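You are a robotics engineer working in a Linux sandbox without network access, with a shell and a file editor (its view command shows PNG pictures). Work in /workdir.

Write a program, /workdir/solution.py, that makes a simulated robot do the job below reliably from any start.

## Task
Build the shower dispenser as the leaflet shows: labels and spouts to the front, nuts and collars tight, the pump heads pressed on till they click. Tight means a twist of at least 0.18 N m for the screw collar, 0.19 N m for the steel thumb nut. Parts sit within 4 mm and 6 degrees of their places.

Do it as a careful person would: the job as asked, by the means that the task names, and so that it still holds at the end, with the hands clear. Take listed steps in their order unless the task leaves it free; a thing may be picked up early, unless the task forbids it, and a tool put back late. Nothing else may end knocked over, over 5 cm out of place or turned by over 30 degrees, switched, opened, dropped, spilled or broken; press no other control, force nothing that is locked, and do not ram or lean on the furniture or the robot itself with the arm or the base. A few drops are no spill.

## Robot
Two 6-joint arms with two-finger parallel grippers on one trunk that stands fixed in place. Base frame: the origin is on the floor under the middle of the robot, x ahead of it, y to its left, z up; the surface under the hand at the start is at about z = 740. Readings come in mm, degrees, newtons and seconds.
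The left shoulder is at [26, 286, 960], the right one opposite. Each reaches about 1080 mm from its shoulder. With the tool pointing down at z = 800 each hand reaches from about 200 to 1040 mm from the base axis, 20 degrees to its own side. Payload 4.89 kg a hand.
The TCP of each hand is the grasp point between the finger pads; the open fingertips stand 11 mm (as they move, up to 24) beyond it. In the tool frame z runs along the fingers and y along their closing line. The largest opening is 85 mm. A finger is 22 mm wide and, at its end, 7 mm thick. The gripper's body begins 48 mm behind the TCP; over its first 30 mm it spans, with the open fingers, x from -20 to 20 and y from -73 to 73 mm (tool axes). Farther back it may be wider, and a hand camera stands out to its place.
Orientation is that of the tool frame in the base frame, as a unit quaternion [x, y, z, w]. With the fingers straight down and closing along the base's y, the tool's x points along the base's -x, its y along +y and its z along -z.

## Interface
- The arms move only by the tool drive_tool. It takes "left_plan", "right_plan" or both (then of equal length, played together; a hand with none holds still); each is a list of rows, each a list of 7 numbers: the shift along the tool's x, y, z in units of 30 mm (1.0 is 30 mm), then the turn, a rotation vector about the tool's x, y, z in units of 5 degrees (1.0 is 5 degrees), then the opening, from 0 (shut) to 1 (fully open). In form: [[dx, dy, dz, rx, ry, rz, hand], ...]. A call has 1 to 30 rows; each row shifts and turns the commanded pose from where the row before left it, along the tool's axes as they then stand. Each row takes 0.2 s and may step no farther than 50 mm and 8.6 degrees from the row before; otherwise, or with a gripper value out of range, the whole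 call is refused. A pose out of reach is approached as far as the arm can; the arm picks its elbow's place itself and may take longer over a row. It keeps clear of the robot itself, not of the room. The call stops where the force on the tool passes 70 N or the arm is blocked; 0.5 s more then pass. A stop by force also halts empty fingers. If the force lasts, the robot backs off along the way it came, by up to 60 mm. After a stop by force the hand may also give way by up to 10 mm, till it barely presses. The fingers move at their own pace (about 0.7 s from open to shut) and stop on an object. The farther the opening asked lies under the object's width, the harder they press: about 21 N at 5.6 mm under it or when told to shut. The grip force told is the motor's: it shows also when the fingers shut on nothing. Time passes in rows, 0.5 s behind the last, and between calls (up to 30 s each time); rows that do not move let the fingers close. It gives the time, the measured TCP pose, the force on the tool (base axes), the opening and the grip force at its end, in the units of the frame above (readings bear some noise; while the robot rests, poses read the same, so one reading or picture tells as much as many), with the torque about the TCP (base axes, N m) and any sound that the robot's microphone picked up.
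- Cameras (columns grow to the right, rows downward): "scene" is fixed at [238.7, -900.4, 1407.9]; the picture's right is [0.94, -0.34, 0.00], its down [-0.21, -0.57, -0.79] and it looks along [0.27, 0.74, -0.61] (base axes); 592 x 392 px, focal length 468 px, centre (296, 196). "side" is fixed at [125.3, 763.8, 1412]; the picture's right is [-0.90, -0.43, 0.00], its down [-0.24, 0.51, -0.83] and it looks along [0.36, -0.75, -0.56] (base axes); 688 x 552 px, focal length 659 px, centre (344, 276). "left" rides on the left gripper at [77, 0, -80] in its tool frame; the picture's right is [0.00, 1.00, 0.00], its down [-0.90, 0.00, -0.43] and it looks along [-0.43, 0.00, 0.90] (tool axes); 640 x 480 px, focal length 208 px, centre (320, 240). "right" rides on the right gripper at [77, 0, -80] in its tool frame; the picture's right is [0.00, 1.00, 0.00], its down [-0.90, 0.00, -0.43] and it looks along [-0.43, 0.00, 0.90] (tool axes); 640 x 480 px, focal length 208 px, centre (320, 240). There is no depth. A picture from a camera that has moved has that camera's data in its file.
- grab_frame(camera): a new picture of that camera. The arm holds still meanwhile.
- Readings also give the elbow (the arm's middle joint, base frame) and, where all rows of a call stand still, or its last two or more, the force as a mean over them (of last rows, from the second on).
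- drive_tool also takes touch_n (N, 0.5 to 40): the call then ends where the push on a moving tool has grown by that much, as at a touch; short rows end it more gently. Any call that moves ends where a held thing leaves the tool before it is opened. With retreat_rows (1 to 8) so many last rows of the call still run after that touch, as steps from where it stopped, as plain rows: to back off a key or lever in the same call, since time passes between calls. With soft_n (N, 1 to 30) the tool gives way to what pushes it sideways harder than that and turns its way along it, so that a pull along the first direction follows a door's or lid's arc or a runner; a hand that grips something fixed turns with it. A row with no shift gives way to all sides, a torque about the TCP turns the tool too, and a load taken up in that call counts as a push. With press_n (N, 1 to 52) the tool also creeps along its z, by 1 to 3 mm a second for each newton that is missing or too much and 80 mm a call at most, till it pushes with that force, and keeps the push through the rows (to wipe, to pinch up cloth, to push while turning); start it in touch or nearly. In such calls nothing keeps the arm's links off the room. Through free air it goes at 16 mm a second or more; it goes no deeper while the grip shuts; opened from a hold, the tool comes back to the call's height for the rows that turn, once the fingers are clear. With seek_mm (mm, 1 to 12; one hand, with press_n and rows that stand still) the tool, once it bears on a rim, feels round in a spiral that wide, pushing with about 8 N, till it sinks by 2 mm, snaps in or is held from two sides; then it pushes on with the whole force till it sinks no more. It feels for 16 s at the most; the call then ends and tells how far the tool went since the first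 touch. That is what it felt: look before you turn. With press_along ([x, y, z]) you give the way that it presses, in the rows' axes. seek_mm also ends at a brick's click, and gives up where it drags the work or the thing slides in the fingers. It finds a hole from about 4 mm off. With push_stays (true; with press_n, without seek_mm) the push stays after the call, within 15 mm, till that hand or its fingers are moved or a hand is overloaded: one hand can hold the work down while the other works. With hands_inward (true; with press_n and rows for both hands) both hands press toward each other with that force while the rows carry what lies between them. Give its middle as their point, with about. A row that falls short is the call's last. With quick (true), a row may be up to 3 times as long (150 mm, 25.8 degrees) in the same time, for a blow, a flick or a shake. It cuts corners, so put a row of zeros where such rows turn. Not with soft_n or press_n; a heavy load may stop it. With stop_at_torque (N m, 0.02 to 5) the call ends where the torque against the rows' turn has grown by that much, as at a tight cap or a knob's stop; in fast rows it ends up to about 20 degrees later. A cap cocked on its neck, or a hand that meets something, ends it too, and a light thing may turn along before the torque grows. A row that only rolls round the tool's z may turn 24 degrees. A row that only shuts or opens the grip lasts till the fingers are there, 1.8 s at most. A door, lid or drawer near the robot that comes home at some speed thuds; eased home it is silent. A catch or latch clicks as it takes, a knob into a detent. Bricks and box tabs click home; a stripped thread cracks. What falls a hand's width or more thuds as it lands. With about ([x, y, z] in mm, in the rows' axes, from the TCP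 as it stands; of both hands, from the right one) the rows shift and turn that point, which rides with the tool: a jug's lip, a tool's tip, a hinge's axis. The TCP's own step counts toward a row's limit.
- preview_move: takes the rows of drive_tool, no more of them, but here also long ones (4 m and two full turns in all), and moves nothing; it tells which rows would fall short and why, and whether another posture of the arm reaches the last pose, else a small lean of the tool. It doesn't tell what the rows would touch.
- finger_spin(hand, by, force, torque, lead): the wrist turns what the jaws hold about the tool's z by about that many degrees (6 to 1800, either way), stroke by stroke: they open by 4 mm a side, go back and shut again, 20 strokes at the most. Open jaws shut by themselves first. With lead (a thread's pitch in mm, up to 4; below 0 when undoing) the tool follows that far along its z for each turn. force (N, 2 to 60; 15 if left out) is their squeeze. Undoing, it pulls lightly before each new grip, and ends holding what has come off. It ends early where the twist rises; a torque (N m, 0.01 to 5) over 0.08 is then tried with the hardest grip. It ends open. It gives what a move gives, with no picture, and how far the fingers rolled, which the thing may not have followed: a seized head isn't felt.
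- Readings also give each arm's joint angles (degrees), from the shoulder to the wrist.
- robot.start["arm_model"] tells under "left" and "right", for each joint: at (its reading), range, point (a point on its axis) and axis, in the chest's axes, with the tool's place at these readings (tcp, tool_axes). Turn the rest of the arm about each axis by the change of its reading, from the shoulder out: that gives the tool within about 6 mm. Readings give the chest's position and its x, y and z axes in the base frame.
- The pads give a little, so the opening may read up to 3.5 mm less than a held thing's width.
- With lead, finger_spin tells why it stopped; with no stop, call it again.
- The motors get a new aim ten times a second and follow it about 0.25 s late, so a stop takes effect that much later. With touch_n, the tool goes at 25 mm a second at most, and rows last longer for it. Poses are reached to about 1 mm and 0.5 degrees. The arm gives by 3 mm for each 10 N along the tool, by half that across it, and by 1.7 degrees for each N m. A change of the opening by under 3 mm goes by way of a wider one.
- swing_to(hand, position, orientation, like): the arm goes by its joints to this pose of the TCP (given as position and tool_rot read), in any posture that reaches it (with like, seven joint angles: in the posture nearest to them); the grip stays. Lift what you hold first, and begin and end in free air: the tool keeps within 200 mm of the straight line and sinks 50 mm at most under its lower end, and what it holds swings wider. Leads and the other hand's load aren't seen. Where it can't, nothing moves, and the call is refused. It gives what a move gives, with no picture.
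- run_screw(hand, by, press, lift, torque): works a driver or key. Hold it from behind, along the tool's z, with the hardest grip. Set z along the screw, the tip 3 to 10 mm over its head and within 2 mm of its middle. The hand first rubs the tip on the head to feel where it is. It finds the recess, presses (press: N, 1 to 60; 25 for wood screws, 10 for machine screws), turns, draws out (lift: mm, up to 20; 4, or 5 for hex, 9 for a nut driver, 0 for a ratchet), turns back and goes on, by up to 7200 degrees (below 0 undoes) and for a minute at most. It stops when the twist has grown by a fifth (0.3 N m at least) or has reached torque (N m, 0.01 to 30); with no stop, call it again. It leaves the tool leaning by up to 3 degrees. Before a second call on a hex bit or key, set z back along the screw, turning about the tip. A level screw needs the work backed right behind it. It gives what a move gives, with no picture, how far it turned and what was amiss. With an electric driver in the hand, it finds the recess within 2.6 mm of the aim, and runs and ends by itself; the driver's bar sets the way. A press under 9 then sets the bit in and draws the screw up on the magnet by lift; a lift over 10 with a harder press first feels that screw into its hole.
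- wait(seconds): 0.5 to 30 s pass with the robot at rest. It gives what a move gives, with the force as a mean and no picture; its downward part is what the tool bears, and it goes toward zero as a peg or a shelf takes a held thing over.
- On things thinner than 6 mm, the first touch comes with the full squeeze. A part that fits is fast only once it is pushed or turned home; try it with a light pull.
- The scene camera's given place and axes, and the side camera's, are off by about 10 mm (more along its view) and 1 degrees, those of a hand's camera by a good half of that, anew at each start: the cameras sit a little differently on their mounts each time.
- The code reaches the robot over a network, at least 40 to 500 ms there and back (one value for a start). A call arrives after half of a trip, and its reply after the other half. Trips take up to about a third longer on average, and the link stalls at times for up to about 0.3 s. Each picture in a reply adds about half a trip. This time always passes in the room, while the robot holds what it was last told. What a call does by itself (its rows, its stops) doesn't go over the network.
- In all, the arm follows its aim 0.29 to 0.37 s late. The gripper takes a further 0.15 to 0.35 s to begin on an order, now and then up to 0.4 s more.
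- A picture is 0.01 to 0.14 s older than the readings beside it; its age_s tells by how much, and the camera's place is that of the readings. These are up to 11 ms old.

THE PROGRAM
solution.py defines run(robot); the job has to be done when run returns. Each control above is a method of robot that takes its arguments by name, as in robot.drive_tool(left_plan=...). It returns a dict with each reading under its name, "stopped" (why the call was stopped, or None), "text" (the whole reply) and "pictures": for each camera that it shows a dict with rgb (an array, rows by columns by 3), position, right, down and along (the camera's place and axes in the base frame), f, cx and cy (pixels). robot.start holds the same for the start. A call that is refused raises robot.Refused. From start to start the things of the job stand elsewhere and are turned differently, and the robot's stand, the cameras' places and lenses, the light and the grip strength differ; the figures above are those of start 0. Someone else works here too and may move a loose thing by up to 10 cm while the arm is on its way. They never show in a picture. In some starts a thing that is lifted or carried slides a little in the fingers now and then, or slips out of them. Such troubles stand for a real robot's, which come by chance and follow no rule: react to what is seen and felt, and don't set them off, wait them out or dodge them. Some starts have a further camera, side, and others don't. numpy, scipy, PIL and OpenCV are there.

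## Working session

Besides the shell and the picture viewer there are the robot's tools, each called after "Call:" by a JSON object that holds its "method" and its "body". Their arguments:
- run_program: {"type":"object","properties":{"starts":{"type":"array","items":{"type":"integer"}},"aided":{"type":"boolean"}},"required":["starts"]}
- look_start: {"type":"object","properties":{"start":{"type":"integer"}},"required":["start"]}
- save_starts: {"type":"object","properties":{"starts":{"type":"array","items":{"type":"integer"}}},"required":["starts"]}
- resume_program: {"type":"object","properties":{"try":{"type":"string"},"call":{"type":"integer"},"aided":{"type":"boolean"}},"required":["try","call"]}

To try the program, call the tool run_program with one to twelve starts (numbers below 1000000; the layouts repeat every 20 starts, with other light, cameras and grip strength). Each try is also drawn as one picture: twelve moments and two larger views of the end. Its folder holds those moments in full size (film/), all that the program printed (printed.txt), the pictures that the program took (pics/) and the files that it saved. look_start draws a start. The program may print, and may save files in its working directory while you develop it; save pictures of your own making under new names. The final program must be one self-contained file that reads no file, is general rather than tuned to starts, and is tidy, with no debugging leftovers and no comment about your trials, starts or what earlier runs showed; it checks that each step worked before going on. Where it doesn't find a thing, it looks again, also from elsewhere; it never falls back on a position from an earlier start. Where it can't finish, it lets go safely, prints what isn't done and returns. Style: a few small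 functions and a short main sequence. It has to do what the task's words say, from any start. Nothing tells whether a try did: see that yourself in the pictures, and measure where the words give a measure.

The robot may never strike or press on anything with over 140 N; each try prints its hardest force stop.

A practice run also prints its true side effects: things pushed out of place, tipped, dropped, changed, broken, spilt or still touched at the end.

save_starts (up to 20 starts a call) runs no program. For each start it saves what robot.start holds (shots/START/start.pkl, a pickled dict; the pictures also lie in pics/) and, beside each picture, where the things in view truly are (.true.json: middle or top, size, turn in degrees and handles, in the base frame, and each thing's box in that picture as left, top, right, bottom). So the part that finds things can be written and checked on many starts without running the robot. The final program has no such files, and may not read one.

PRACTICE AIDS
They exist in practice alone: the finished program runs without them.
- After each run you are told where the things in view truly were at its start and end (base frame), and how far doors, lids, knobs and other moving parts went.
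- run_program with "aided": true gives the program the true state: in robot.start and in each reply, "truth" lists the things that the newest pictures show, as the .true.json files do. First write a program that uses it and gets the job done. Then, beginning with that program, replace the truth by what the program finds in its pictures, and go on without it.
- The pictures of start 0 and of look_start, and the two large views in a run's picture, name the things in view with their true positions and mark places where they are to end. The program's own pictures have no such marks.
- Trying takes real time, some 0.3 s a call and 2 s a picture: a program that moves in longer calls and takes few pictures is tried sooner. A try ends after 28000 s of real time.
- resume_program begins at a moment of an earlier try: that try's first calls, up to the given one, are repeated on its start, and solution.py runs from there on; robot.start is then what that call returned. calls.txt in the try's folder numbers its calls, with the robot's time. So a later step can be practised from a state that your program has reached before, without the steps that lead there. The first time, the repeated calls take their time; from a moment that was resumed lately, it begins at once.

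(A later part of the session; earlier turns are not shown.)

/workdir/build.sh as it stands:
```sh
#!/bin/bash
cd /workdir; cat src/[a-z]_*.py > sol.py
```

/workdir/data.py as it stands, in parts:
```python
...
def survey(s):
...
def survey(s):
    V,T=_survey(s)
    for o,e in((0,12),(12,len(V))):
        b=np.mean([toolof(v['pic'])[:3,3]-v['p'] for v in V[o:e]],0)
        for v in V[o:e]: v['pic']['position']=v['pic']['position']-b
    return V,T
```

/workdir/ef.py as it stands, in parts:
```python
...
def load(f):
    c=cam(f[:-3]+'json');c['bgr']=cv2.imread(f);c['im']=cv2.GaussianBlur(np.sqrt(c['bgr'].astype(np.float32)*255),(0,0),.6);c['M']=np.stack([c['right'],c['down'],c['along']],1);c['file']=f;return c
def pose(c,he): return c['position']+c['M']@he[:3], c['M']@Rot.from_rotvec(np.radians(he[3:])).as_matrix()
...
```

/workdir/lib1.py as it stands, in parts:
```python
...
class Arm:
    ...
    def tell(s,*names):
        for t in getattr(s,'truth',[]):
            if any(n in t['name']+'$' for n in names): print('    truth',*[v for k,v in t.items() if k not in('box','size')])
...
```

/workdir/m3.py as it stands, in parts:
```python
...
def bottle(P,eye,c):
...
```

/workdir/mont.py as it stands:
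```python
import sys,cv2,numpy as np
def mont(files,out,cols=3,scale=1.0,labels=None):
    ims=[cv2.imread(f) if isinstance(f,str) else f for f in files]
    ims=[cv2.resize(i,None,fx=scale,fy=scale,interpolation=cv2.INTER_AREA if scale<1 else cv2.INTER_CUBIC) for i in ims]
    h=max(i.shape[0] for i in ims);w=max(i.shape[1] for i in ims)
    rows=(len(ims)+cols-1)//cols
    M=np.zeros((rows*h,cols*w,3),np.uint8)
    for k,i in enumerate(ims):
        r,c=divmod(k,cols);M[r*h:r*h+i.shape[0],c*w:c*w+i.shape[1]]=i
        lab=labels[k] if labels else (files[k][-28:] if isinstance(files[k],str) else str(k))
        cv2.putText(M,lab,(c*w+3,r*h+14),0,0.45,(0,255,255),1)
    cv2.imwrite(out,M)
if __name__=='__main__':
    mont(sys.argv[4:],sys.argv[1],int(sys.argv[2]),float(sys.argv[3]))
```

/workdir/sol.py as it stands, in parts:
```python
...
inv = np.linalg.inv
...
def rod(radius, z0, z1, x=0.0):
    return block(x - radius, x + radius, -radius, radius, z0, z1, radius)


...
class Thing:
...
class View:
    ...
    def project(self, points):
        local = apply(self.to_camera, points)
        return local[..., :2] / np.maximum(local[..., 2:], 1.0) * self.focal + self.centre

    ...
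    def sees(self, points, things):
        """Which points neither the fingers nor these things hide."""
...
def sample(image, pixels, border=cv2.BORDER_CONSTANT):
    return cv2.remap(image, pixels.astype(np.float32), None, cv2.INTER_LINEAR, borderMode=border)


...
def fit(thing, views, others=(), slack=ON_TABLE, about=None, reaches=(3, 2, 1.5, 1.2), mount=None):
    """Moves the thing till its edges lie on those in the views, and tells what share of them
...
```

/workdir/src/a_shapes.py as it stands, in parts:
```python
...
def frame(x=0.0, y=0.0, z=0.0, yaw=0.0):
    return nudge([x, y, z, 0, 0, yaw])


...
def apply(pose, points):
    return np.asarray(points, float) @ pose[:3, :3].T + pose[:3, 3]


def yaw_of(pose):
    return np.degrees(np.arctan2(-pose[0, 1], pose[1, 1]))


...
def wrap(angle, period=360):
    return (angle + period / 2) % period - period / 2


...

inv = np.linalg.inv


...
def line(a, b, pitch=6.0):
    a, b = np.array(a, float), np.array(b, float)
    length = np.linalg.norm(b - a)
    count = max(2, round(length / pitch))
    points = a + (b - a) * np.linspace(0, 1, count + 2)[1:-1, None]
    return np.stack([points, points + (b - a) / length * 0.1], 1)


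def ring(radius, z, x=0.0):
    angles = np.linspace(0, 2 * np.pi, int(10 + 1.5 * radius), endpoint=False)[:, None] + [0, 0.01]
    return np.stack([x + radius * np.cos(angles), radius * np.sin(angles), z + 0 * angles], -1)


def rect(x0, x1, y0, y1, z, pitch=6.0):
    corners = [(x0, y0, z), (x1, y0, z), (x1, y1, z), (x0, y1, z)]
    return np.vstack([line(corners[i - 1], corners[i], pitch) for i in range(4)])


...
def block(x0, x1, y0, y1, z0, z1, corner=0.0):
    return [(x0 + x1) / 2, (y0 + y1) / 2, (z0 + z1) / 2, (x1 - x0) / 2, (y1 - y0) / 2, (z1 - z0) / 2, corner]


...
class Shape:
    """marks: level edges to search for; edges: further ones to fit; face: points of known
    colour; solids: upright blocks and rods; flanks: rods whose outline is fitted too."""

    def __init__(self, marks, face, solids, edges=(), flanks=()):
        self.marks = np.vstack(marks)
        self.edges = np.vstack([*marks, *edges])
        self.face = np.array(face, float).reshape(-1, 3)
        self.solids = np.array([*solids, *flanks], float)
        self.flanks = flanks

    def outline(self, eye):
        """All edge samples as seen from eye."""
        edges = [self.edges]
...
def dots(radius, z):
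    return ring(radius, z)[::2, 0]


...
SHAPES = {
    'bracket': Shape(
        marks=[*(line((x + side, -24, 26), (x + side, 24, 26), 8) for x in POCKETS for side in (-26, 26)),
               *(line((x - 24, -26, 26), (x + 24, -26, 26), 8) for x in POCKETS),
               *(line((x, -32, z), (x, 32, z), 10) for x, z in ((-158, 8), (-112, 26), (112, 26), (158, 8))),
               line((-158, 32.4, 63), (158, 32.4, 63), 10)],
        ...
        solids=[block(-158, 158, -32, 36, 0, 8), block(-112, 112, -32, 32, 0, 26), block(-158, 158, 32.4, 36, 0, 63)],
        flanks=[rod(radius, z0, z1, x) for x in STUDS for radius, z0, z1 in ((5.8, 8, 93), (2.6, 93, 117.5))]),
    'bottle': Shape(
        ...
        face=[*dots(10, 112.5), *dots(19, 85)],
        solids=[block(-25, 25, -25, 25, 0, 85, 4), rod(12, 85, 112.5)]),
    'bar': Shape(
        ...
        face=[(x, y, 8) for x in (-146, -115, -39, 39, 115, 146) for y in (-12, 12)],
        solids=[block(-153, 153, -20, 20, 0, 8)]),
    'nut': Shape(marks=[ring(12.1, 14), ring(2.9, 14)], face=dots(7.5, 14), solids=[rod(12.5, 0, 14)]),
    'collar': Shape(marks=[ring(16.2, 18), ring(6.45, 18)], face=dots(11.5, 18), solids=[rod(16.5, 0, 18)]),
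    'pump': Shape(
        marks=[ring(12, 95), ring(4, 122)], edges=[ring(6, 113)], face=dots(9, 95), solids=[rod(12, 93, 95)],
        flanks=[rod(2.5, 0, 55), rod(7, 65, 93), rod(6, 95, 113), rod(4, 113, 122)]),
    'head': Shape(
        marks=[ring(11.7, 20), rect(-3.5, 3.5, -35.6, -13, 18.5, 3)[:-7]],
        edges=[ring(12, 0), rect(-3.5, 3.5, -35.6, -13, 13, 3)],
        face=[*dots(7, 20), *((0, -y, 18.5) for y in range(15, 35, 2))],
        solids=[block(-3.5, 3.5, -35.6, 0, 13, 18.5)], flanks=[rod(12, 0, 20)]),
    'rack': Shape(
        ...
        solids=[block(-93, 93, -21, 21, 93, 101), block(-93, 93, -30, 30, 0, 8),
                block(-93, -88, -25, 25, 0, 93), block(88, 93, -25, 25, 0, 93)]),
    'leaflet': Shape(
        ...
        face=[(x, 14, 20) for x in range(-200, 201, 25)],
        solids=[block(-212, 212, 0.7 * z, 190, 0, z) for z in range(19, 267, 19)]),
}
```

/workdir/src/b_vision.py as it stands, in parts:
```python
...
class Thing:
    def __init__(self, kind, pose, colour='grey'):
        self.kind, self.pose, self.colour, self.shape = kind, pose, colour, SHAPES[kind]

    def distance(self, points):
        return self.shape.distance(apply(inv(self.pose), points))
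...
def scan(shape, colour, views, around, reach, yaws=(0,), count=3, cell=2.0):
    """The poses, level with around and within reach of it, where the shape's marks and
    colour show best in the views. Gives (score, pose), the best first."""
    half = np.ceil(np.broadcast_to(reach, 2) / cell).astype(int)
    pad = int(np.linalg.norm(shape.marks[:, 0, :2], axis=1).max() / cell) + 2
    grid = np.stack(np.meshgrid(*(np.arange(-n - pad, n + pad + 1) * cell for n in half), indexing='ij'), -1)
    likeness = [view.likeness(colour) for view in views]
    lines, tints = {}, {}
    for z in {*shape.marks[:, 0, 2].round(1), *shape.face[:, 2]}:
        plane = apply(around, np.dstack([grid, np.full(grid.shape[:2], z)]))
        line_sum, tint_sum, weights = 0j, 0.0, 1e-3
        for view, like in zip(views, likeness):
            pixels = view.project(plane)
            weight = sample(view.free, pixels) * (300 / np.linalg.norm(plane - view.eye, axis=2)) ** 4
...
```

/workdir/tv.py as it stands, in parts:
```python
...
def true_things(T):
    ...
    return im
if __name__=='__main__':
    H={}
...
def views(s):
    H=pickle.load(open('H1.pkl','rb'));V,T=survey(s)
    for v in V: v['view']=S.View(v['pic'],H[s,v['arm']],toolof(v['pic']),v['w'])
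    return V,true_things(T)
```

View /workdir/v/a.png

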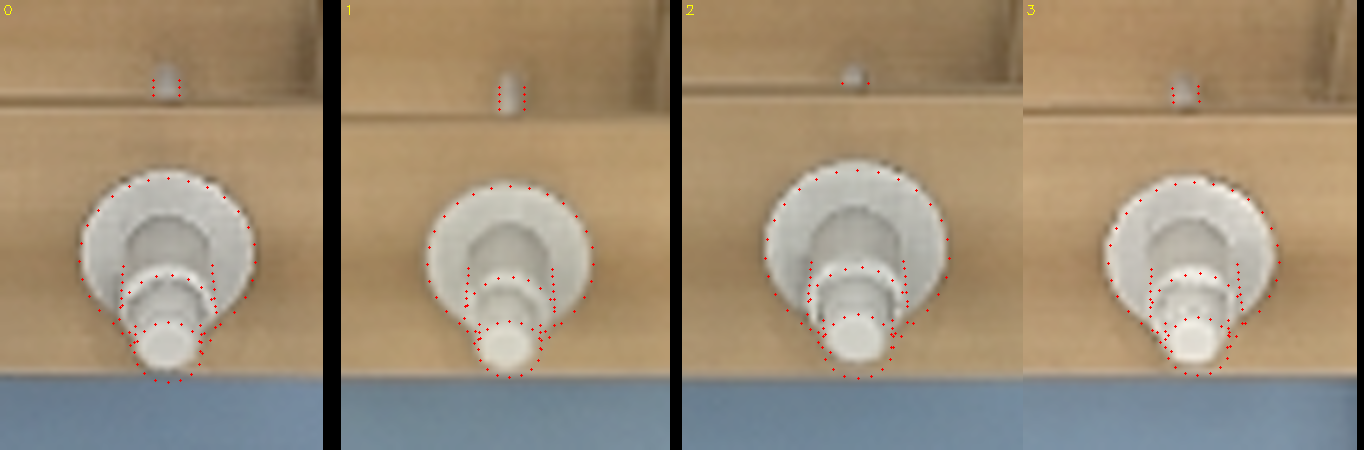

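```bash
cd /workdir; export OMP_NUM_THREADS=1 OPENBLAS_NUM_THREADS=1; cat > tp.py <<'E'
from tv import *
import matplotlib; matplotlib.use('Agg')
E
cat > tp.py <<'E'
from tv import *
# mean picture of the pump, warped to the plane through its axis facing the camera
acc=[]
for s in range(1,21):
    V,TT=views(s)
    for v in V:
        if v['tag']=='pump':
            P=[t for t in TT if t.kind=='pump'];b=min(P,key=lambda t:np.linalg.norm(t.pose[:2,3]-v['p'][:2]))
            sh=S.Shape([S.ring(12.2,94)],[],[S.rod(12,93,95),S.rod(5.5,95,113),S.rod(4,113,122)]);t=S.Thing('pump',b.pose);t.shape=sh
            q=S.fit(t,[v['view']]);w=v['view'];e=S.apply(S.inv(t.pose),w.eye)
            print(s,round(q,2),(t.pose[:2,3]-b.pose[:2,3]).round(2),e.round(1))
            g=np.stack(np.meshgrid(np.arange(-16,16,.05),np.arange(135,70,-.05)),-1)
            pts=np.dstack([0*g[...,0],g[...,0],g[...,1]]);pose=S.frame(*t.pose[:3,3],np.degrees(np.arctan2(*(w.eye-t.pose[:3,3])[1::-1])))
            acc.append(cv2.remap(v['pic']['rgb'].astype(np.float32),w.project(S.apply(pose,pts)).astype(np.float32),None,cv2.INTER_CUBIC))
A=np.mean(acc,0)[...,::-1].clip(0,255).astype(np.uint8).copy()
for z in range(70,136,5): cv2.line(A,(0,int((135-z)*20)),(25,int((135-z)*20)),(0,0,255));cv2.putText(A,str(z),(28,int((135-z)*20)+5),0,.6,(0,0,255))
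for y in range(-14,15,2): cv2.line(A,(int((y+16)*20),0),(int((y+16)*20),20),(0,0,255))
cv2.imwrite('v/a.png',A)
E
python tp.py
```

```text
1 0.96 [-0.4   0.14] [ -3.1 -76.4 269.3]
2 1.0 [-0.24 -0.31] [  2.5 -80.6 280.7]
3 0.96 [-0.79  0.  ] [ -2.3 -70.8 260.5]
4 0.91 [0.26 0.38] [  7.3 -69.1 252.4]
5 1.0 [-0.33 -0.04] [ -6.5 -69.3 265.2]
6 1.0 [ 0.14 -0.24] [  1.2 -78.9 261.4]
7 0.96 [-0.86 -0.24] [ -0.4 -64.4 258.4]
8 1.0 [-0.43 -0.63] [  0.8 -76.7 279.9]
9 1.0 [0.15 0.24] [ -7.3 -80.2 277.2]
10 1.0 [ 0.55 -0.85] [ -7.8 -71.9 265. ]
11 0.88 [ 0.03 -0.32] [  9.1 -68.6 262.8]
12 0.91 [ 0.18 -0.12] [  9.9 -78.7 269.9]
13 1.0 [-0.12  0.03] [ -7.1 -79.7 271.9]
14 1.0 [-0.15 -0.34] [ -3.7 -80.3 280.4]
15 1.0 [ 0.07 -0.09] [ -5.7 -72.4 265.5]
16 0.92 [ 0.54 -0.48] [  2.  -64.2 262.8]
17 1.0 [-0.15 -0.03] [ -4.2 -76.7 271.1]
18 1.0 [ 0.14 -0.36] [  2.3 -76.8 278. ]
19 1.0 [ 0.39 -0.09] [ -4.7 -75.6 272.4]
20 1.0 [0.63 0.27] [ 11.1 -75.4 265.7]
```

View /workdir/v/a.png

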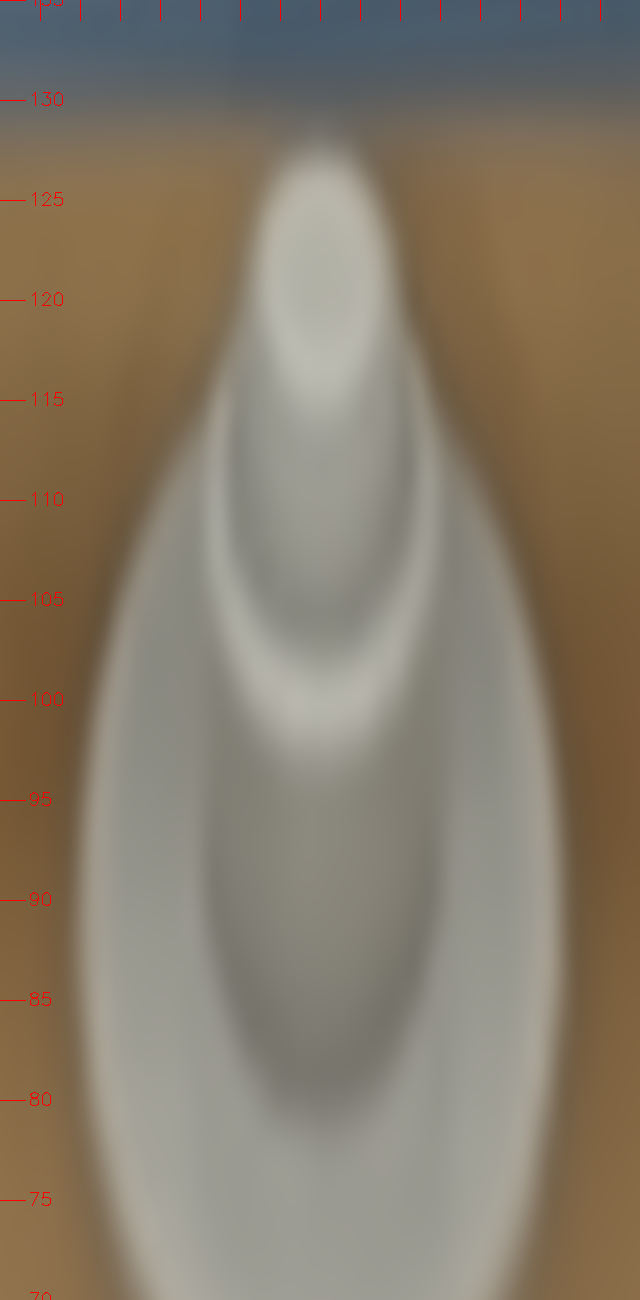

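```bash
cd /workdir; export OMP_NUM_THREADS=1 OPENBLAS_NUM_THREADS=1; python - <<'E'
s=open('src/a_shapes.py').read()
a=s.index("    'pump': Shape(");b=s.index("    'head': Shape(")
s=s[:a]+"""    'pump': Shape(
        marks=[ring(12.2, 94), ring(3.45, 121.3)], edges=[ring(6, 95), ring(5.8, 110.6)], face=dots(9, 95),
        solids=[rod(12, 93.8, 94.2), rod(3.4, 118, 121.3)],
        flanks=[rod(2.5, 0, 55), rod(7, 65, 93), rod(5.8, 95, 110.6), rod(4.2, 111, 118)]),
"""+s[b:]
open('src/a_shapes.py','w').write(s)
E
./build.sh; cat > tr.py <<'E'
import pickle,numpy as np
from scipy.spatial.transform import Rotation as R
from scipy.optimize import least_squares
np.set_printoptions(precision=1,suppress=True,linewidth=200)
st=pickle.load(open('shots/0/start.pkl','rb'));m=st['arm_model']['right']
print(m)
E
python tr.py; grep -h -i "reach\|short" runs/00[3-6]_start0/printed.txt | head -20 | cut -c1-300
```

```text
{'at': [2.64, -6.83, 0.0, 101.68, 94.86, 90.0, 2.65], 'range': [[-170.0, 170.0], [-95.0, 112.0], [0.0, 0.0], [2.0, 164.0], [-66.0, 273.0], [-170.0, 170.0], [-175.0, 175.0]], 'point': [[60.0, -420.0, 0.0], [53.6, -282.1, 0.0], [53.6, -282.1, 0.0], [9.2, -415.3, 422.0], [399.4, -397.3, 388.9], [393.5, -270.5, 388.9], [493.4, -265.8, 288.9]], 'axis': [[0.0, 0.0, 1.0], [-0.0461, 0.9989, 0.0], [0.0, 0.0, 0.0], [-0.0461, 0.9989, 0.0], [0.0461, -0.9989, 0.0], [-0.9989, -0.0461, -0.0001], [0.0001, 0.0001, -1.0]], 'slides': [False, False, False, False, False, False, False], 'tcp': [493.4, -265.8, 146.8], 'tool_axes': [[-1.0, 0.0001, -0.0001], [0.0001, 1.0, 0.0001], [0.0001, 0.0001, -1.0]]}
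```

```bash
cd /workdir; export OMP_NUM_THREADS=1 OPENBLAS_NUM_THREADS=1; cat > tl.py <<'E'
from tv import *
from multiprocessing import Pool
G=np.stack(np.meshgrid(np.arange(-21,21.1,1.),np.arange(80,7,-1.)),-1);FACE=np.dstack([G[...,0],0*G[...,0]-25,G[...,1]])
def one(s):
    V,TT=views(s);O=[]
    for b in TT:
        if b.kind!='bottle': continue
        S.fit(b,[v['view'] for v in V if np.linalg.norm(v['view'].eye-b.pose[:3,3])<480],[t for t in TT if t is not b])
        for k in range(4):
            P=b.pose@S.frame(yaw=90*k)
            for v in V:
                w=v['view'];e=S.apply(S.inv(P),w.eye)-[0,-25,45];d=np.linalg.norm(e);c=-e[1]/d
                if c<.12 or d>600: continue
                pts=S.apply(P,FACE);seen=w.sees(pts[::8,::7].reshape(-1,3),[t for t in TT if t is not b]).mean()
                if seen<.95: continue
                u=w.project(pts);area=cv2.contourArea(np.float32([u[0,0],u[0,-1],u[-1,-1],u[-1,0]]))
                O.append((s,b.colour,k,area,c,S.sample(w.image,u)))
    return O
if __name__=='__main__':
    with Pool(2) as p: R=sum(p.map(one,range(1,21)),[])
    pickle.dump(R,open('lab.pkl','wb'))
    ims=[]
    for col in('orange','cream','green'):
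      for lab in(1,0):
        Q=sorted([r for r in R if r[1]==col and (r[2]==0)==lab],key=lambda r:r[3]);Q=[Q[int(i)] for i in np.linspace(0,len(Q)-1,16)]
        for r in Q:
            im=cv2.resize((r[5][...,::-1]*1.4).clip(0,255).astype(np.uint8),None,fx=2,fy=2);cv2.putText(im,str(int(r[3])),(2,140),0,.4,(0,0,255));ims.append(im)
    mont(ims,'v/a.png',16,labels=['']*len(ims))
E
python tl.py
```

```text
(no output)
```

View /workdir/v/a.png

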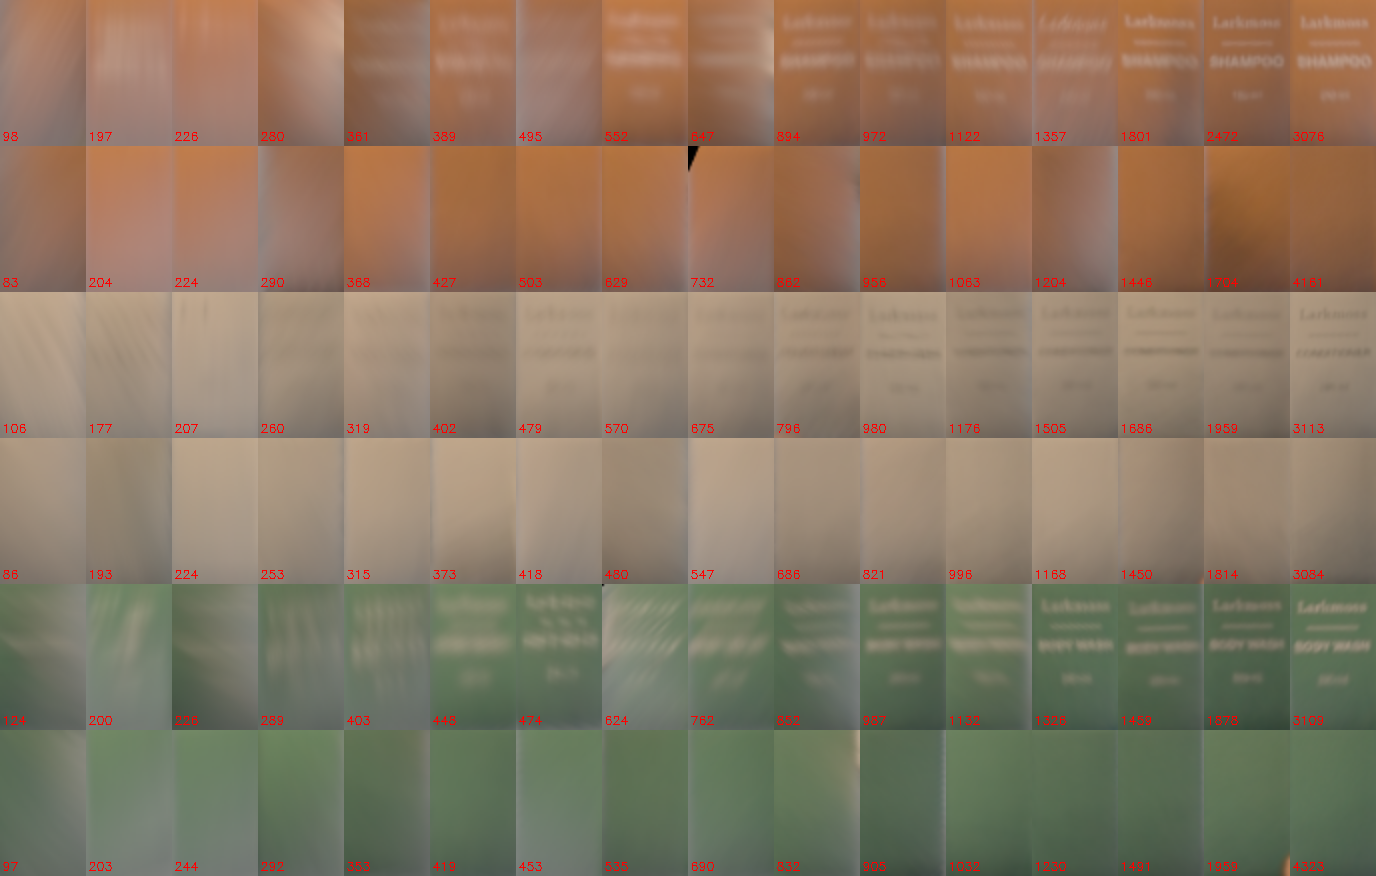

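```bash
cd /workdir; export OMP_NUM_THREADS=1 OPENBLAS_NUM_THREADS=1; python - <<'E'
import pickle,numpy as np
R=pickle.load(open('lab.pkl','rb'))
z=np.arange(80,7,-1.)
def stat(im):
    p=im[4:58,8:35].mean(1);x=np.linspace(-1,1,len(p));r=p-np.polynomial.polynomial.polyval(x,np.polyfit(x,p,3)[::-1]).T
    return 100*r.std(0).mean()/p.mean()
for lo,hi in((200,400),(400,600),(600,800),(800,1100),(1100,9999)):
    o=f'{lo}-{hi}:'
    for col in('orange','cream','green'):
        a=[stat(r[5]) for r in R if r[1]==col and r[2]==0 and lo<=r[3]<hi and r[4]>.25];b=[stat(r[5]) for r in R if r[1]==col and r[2]!=0 and lo<=r[3]<hi and r[4]>.25]
        if a and b:o+=f'  {col} label min {min(a):.2f} med {np.median(a):.2f} (n{len(a)}) blank max {max(b):.2f} med {np.median(b):.2f} (n{len(b)})'
    print(o)
E
cat > tr.py <<'E'
import pickle,numpy as np,json,glob
from scipy.spatial.transform import Rotation as R
from scipy.optimize import least_squares
np.set_printoptions(precision=1,suppress=True,linewidth=200)
m=pickle.load(open('shots/0/start.pkl','rb'))['arm_model']['right']
P=np.array(m['point']);A=np.array(m['axis']);q0=np.array(m['at']);rg=np.array(m['range']);I=[0,1,3,4,5,6]
def fk(q):
    p=np.array(m['tcp']);M=np.array(m['tool_axes']).T
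    for i,a in list(zip(I,q))[::-1]:
        r=R.from_rotvec(A[i]*(a-q0[i]),degrees=True).as_matrix();p=P[i]+r@(p-P[i]);M=r@M
    return p+[0,0,960],M
def ik(p,yaw):
    G=R.from_euler('z',yaw,degrees=True).as_matrix()@np.diag([-1,1,-1.])
    def f(q): a,M=fk(q);return np.r_[a-p,1000*R.from_matrix(M@G.T).as_rotvec()]
    q=q0[I].copy();q[0]=np.degrees(np.arctan2(p[1]+420,p[0]-60))-12;q[5]=q[0]-yaw
    s=least_squares(f,q,bounds=(rg[I,0],rg[I,1]));return s.x,np.linalg.norm(s.fun)
for z in(765,825,870,930,1000,1040,1100):
    lo,hi=700,1100
    for _ in range(9):
        d=(lo+hi)/2
        if ik(np.array([60+d,-420,z]),0)[1]<.1: lo=d
        else: hi=d
    print(z,lo,ik(np.array([60+lo-20,-420,z]),0)[0],ik(np.array([60+500,-420,z]),0)[0])
for s in range(20):
    st=pickle.load(open(f'shots/{s}/start.pkl','rb'));print(s,st['chest position'],np.round(st['chest axes'][0],3),np.round(st['arm_model']['right']['point'][0]),end=' ; ')
E
python tr.py
```

```text
200-400:  orange label min 1.67 med 3.23 (n8) blank max 0.30 med 0.14 (n20)  cream label min 0.38 med 1.04 (n9) blank max 0.52 med 0.21 (n32)  green label min 2.53 med 3.27 (n6) blank max 0.35 med 0.12 (n28)
400-600:  orange label min 2.45 med 3.56 (n9) blank max 0.35 med 0.18 (n21)  cream label min 0.50 med 1.44 (n14) blank max 0.29 med 0.18 (n26)  green label min 3.60 med 5.29 (n12) blank max 0.33 med 0.15 (n36)
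600-800:  orange label min 2.96 med 4.31 (n6) blank max 0.58 med 0.20 (n23)  cream label min 1.02 med 2.00 (n10) blank max 0.43 med 0.17 (n21)  green label min 4.60 med 6.50 (n9) blank max 0.72 med 0.19 (n17)
800-1100:  orange label min 2.94 med 5.09 (n13) blank max 0.65 med 0.27 (n32)  cream label min 1.49 med 2.31 (n10) blank max 0.49 med 0.20 (n28)  green label min 4.77 med 7.18 (n13) blank max 0.58 med 0.24 (n40)
1100-9999:  orange label min 4.02 med 6.59 (n27) blank max 2.38 med 0.28 (n52)  cream label min 1.74 med 2.55 (n28) blank max 2.70 med 0.24 (n48)  green label min 6.61 med 8.38 (n27) blank max 0.83 med 0.28 (n56)
765 925.0 [ -8.5  74.3  25.8 100.   90.   -8.5] [-15.6  25.3 124.  149.3  90.  -15.5]
825 919.53125 [-8.6 70.  25.6 95.6 90.  -8.6] [-15.6  17.4 122.1 139.6  90.  -15.5]
870 912.5 [-8.6 66.8 25.4 92.2 90.  -8.6] [-15.6  12.4 119.8 132.2  90.  -15.5]
930 898.4375 [-8.8 62.4 25.5 87.8 90.  -8.8] [-15.6   6.8 115.5 122.4  90.  -15.5]
1000 876.5625 [-9.  57.3 25.  82.3 90.  -9. ] [-15.6   2.2 109.1 111.3  90.  -15.5]
1040 860.9375 [-9.2 54.4 24.7 79.1 90.  -9.2] [-15.6   0.5 104.8 105.2  90.  -15.5]
1100 832.8125 [-9.5 49.9 24.1 74.  90.  -9.5] [-15.6  -1.1  97.3  96.3  90.  -15.5]
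0 [-0.0, 0.1, 960.0] [1. 0. 0.] [  60. -420.    0.] ; 1 [-0.0, 0.1, 960.0] [1. 0. 0.] [  60. -420.    0.] ; 2 [0.1, -0.2, 960.1] [1. 0. 0.] [  60. -420.    0.] ; 3 [0.1, 0.0, 959.8] [1. 0. 0.] [  60. -420.    0.] ; 4 [0.1, -0.1, 959.9] [1. 0. 0.] [  60. -420.    0.] ; 5 [0.0, -0.1, 960.1] [1. 0. 0.] [  60. -420.    0.] ; 6 [0.2, 0.1, 959.8] [1. 0. 0.] [  60. -420.    0.] ; 7 [-0.1, 0.1, 960.0] [1. 0. 0.] [  60. -420.    0.] ; 8 [-0.0, -0.0, 960.0] [1. 0. 0.] [  60. -420.    0.] ; 9 [0.0, 0.1, 960.0] [1. 0. 0.] [  60. -420.    0.] ; 10 [0.1, -0.1, 960.0] [1. 0. 0.] [  60. -420.    0.] ; 11 [-0.2, 0.1, 960.0] [1. 0. 0.] [  60. -420.    0.] ; 12 [-0.0, 0.1, 960.0] [1. 0. 0.] [  60. -420.    0.] ; 13 [0.0, 0.0, 960.0] [1. 0. 0.] [  60. -420.    0.] ; 14 [-0.1, -0.0, 959.9] [1. 0. 0.] [  60. -420.    0.] ; 15 [0.1, 0.2, 959.8] [1. 0. 0.] [  60. -420.    0.] ; 16 [-0.0, -0.0, 960.1] [1. 0. 0.] [  60. -420.    0.] ; 17 [-0.1, -0.3, 960.0] [1. 0. 0.] [  60. -420.    0.] ; 18 [-0.1, -0.1, 960.0] [1. 0. 0.] [  60. -420.    0.] ; 19 [0.3, 0.2, 960.0] [1. 0. 0.] [  60. -420.    0.] ; 
```

```bash
cd /workdir; export OMP_NUM_THREADS=1 OPENBLAS_NUM_THREADS=1; python - <<'E'
from tv import *
for s in range(1,21):
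    V,T=survey(s);TT=true_things(T);b=[t for t in TT if t.kind=='bracket'][0]
    d=lambda p,sg:int(np.hypot(p[0]-60,p[1]-420*sg))
    pk=[S.apply(b.pose,[x,0,0]) for x in S.POCKETS];st=[S.apply(b.pose,[x,0,0]) for x in S.STUDS]
    g=lambda k,sg:max(d(t.pose[:3,3],sg) for t in TT if t.kind==k)
    print(f'{s:2d} yaw {S.yaw_of(b.pose):4.0f} L pk',[d(p,1) for p in pk],'st',[d(p,1) for p in st],'R pk',[d(p,-1) for p in pk],'st',[d(p,-1) for p in st],'Lbot',g('bottle',1),'Lnut',g('nut',1),'Lhd',g('head',1),'Rcol',g('collar',-1),'Rp',g('pump',-1),'Lp',sorted(d(t.pose[:3,3],1) for t in TT if t.kind=='pump')[0],[int(S.wrap(S.yaw_of(t.pose))) for t in TT if t.kind=='bottle'])
E
```

```text
 1 yaw  104 L pk [736, 676, 621] st [783, 583] R pk [703, 733, 770] st [685, 802] Lbot 763 Lnut 548 Lhd 535 Rcol 500 Rp 632 Lp 847 [-179, 170, 58]
 2 yaw -102 L pk [699, 733, 774] st [677, 808] R pk [717, 660, 607] st [763, 571] Lbot 764 Lnut 648 Lhd 537 Rcol 518 Rp 603 Lp 922 [32, -11, -121]
 3 yaw  -83 L pk [671, 725, 784] st [633, 830] R pk [711, 672, 641] st [744, 622] Lbot 744 Lnut 654 Lhd 578 Rcol 534 Rp 594 Lp 961 [-111, -127, -33]
 4 yaw   81 L pk [857, 809, 767] st [895, 739] R pk [602, 643, 690] st [576, 729] Lbot 731 Lnut 680 Lhd 533 Rcol 455 Rp 544 Lp 931 [-10, -102, 179]
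 5 yaw   90 L pk [671, 634, 605] st [704, 588] R pk [753, 806, 862] st [716, 907] Lbot 889 Lnut 686 Lhd 624 Rcol 677 Rp 697 Lp 849 [-159, 177, -1]
 6 yaw   87 L pk [821, 780, 745] st [855, 723] R pk [741, 784, 832] st [713, 871] Lbot 871 Lnut 689 Lhd 625 Rcol 585 Rp 643 Lp 992 [-109, 28, 2]
 7 yaw  -94 L pk [663, 700, 744] st [639, 781] R pk [768, 715, 666] st [812, 633] Lbot 737 Lnut 623 Lhd 551 Rcol 509 Rp 632 Lp 847 [-34, -126, 146]
 8 yaw  -83 L pk [690, 739, 791] st [658, 834] R pk [791, 752, 718] st [825, 698] Lbot 694 Lnut 597 Lhd 529 Rcol 492 Rp 586 Lp 814 [-9, -23, -3]
 9 yaw  -87 L pk [663, 714, 769] st [628, 813] R pk [709, 665, 627] st [746, 604] Lbot 733 Lnut 678 Lhd 550 Rcol 510 Rp 615 Lp 884 [0, -64, -166]
10 yaw  -88 L pk [741, 788, 840] st [709, 882] R pk [760, 720, 687] st [794, 667] Lbot 611 Lnut 590 Lhd 554 Rcol 609 Rp 607 Lp 777 [-87, 169, -74]
11 yaw   84 L pk [845, 814, 791] st [872, 777] R pk [825, 872, 923] st [792, 964] Lbot 826 Lnut 735 Lhd 682 Rcol 686 Rp 712 Lp 954 [59, 138, 12]
12 yaw  -60 L pk [692, 763, 836] st [640, 891] R pk [727, 720, 722] st [738, 728] Lbot 743 Lnut 658 Lhd 559 Rcol 524 Rp 603 Lp 922 [-99, -125, -94]
13 yaw  -83 L pk [578, 638, 701] st [536, 751] R pk [637, 591, 551] st [676, 527] Lbot 623 Lnut 515 Lhd 499 Rcol 408 Rp 505 Lp 862 [-13, 165, 83]
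14 yaw  -90 L pk [594, 640, 692] st [564, 734] R pk [716, 662, 613] st [759, 581] Lbot 654 Lnut 568 Lhd 475 Rcol 440 Rp 540 Lp 781 [-34, -13, -173]
15 yaw   96 L pk [761, 702, 647] st [808, 609] R pk [615, 649, 691] st [594, 726] Lbot 803 Lnut 512 Lhd 575 Rcol 435 Rp 568 Lp 852 [-154, 27, -179]
16 yaw  -76 L pk [684, 739, 798] st [645, 845] R pk [788, 756, 732] st [816, 718] Lbot 722 Lnut 680 Lhd 547 Rcol 598 Rp 679 Lp 883 [-136, -53, -37]
17 yaw   85 L pk [729, 692, 663] st [761, 646] R pk [720, 772, 829] st [684, 874] Lbot 568 Lnut 602 Lhd 431 Rcol 602 Rp 586 Lp 814 [174, 109, 46]
18 yaw   88 L pk [643, 594, 551] st [683, 525] R pk [610, 666, 725] st [572, 772] Lbot 670 Lnut 464 Lhd 435 Rcol 395 Rp 540 Lp 781 [12, 60, -170]
19 yaw  -91 L pk [683, 728, 778] st [653, 819] R pk [734, 687, 645] st [773, 618] Lbot 776 Lnut 626 Lhd 613 Rcol 531 Rp 615 Lp 884 [20, -37, -59]
20 yaw -100 L pk [671, 711, 758] st [645, 796] R pk [674, 617, 566] st [719, 531] Lbot 849 Lnut 547 Lhd 489 Rcol 484 Rp 544 Lp 931 [-27, 126, 8]
```

```bash
cd /workdir; python - <<'E'
s=open('src/a_shapes.py').read()
s=s.replace("""inv = np.linalg.inv
""","""def raised(pose, height):
    return frame(z=height) @ pose


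def upright(pose, z):
    return frame(*pose[:2, 3], z, yaw_of(pose))


inv = np.linalg.inv
""")
s=s.replace('''    colour; solids: upright blocks and rods; flanks: rods whose outline is fitted too."""

    def __init__(self, marks, face, solids, edges=(), flanks=()):
''','''    colour; solids: upright blocks and rods; flanks: rods whose outline is fitted too;
    period: the turn after which it looks the same, 0 for a round part."""

    def __init__(self, marks, face, solids, edges=(), flanks=(), period=0):
''')
s=s.replace('''        self.flanks = flanks
''','''        self.flanks, self.period = flanks, period
        self.radius = np.linalg.norm(self.marks[:, 0, :2], axis=1).max()
        self.height = (self.solids[:, 2] + self.solids[:, 5]).max()
''')
s=s.replace("(2.6, 93, 117.5))]),","(2.6, 93, 117.5))],\n        period=360),")
s=s.replace("rod(12, 85, 112.5)]),","rod(12, 85, 112.5)], period=90),")
s=s.replace("solids=[block(-153, 153, -20, 20, 0, 8)]),","solids=[block(-153, 153, -20, 20, 0, 8)], period=180),\n    'rest': Shape(marks=[rect(-100, 100, -26, 26, 18)], face=[], solids=[block(-100, 100, -26, 26, 0, 12)]),")
s=s.replace("flanks=[rod(12, 0, 20)]),","flanks=[rod(12, 0, 20)], period=360),")
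s=s.replace("block(88, 93, -25, 25, 0, 93)]),","block(88, 93, -25, 25, 0, 93)], period=180),")
s=s.replace("for z in range(19, 267, 19)]),","for z in range(19, 267, 19)], period=360),")
open('src/a_shapes.py','w').write(s)
s=open('src/b_vision.py').read()
s=s.replace("""        self.kind, self.pose, self.colour, self.shape = kind, pose, colour, SHAPES[kind]
""","""        self.kind, self.pose, self.colour, self.shape = kind, pose, colour, SHAPES[kind]
        self.mounted = False
""")
s=s.replace("    pad = int(np.linalg.norm(shape.marks[:, 0, :2], axis=1).max() / cell) + 2\n","    pad = int(shape.radius / cell) + 2\n")
s+='''

def print_on(bottle, side, view, others):
    """How strongly the label's lines of print show on this side; None if the view can't tell."""
    across, height = np.meshgrid(np.arange(-13.0, 14), np.arange(76.0, 22, -1))
    points = apply(bottle.pose @ frame(yaw=side), np.dstack([across, 0 * across - 25, height]))
    pixels = view.project(points)
    area = cv2.contourArea(np.float32(pixels[[0, 0, -1, -1], [0, -1, -1, 0]]))
    if area < 350 or not view.sees(points[::7, ::13].reshape(-1, 3), [bottle, *others]).all():
        return None
    profile = sample(view.image, pixels).mean((1, 2))
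    bands = sum(weight * np.exp(-0.5 * ((height[:, 0] - z) / 2.5) ** 2) for z, weight in ((69, 0.7), (49, 1), (32, 0.4)))
    terms = np.column_stack([bands, np.vander(np.linspace(-1, 1, len(bands)), 5)])
    return abs(np.linalg.lstsq(terms, profile, rcond=None)[0][0]) / profile.mean()
'''
open('src/b_vision.py','w').write(s)
E
./build.sh; export OMP_NUM_THREADS=1 OPENBLAS_NUM_THREADS=1; cat > tl.py <<'E'
from tv import *
from multiprocessing import Pool
def one(s):
    V,TT=views(s);O=[]
    for b in TT:
        if b.kind!='bottle': continue
        oth=[t for t in TT if t is not b]
        S.fit(b,[v['view'] for v in V if np.linalg.norm(v['view'].eye-b.pose[:3,3])<480],oth)
        for k in range(4):
            for v in V:
                p=S.print_on(b,90*k,v['view'],oth)
                if p is not None: O.append((s,b.colour,k,p))
    return O
if __name__=='__main__':
    with Pool(2) as p: R=sum(p.map(one,range(1,21)),[])
    for col in('orange','cream','green'):
        a=sorted(r[3] for r in R if r[1]==col and r[2]==0);b=sorted(r[3] for r in R if r[1]==col and r[2]!=0)
        print(col,len(a),np.round(a[:4],3),np.median(a).round(3),len(b),np.round(b[-4:],3))
E
python tl.py; grep -h "spin\|seek\|snap" runs/01[0-5]_start0/printed.txt | cut -c1-520 | awk 'NR%4==1' | head -12
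```

```text
orange 50 [0.055 0.093 0.113 0.12 ] 0.187 115 [0.008 0.008 0.012 0.028]
cream 48 [0.012 0.027 0.054 0.055] 0.074 95 [0.005 0.007 0.007 0.022]
green 50 [0.02  0.147 0.164 0.171] 0.254 122 [0.007 0.008 0.008 0.009]
[393] left seek: p [ 548.8 -210.4  873.6] yaw -1.4 F [-3.3  2.6  0.8] T [-0.03  0.02 -0.09] w 24.1 gf 21.0 the left tool went since the first touch: [0.2, -0.1, -0.6] | stopped in row 3 (left hand): it sank and bears again, or is held from two sides; the commanded pose is now the measured one
[490] left spin: p [595.5  60.1 865.6] yaw -83.4 F [ 0.  -0.1  0.1] T [ 0.01  0.02 -0.01] w 35.3 gf 0.0 fingers rolled: 240.0 | strokes: 3
[747] right spin: p [584.5   1.  878.4] yaw -59.2 F [-0.3 -0.7 -0.3] T [0.02 0.02 0.01] w 50.5 gf 0.0 fingers rolled: 240.0 | strokes: 3
[856] right seek: p [575.3 -75.9 890. ] yaw -0.8 F [-0.2  1.6  5.1] T [0.02 0.03 0.01] w 32.8 gf 21.0 the right tool went since the first touch: [2.6, -1.1, -0.2]
[994] right spin: p [572.4 -73.6 890.2] yaw -84.6 F [ 0.  -0.2  0.8] T [ 0.03  0.   -0.02] w 18.7 gf 0.2 fingers rolled: 160.0 | strokes: 2
```

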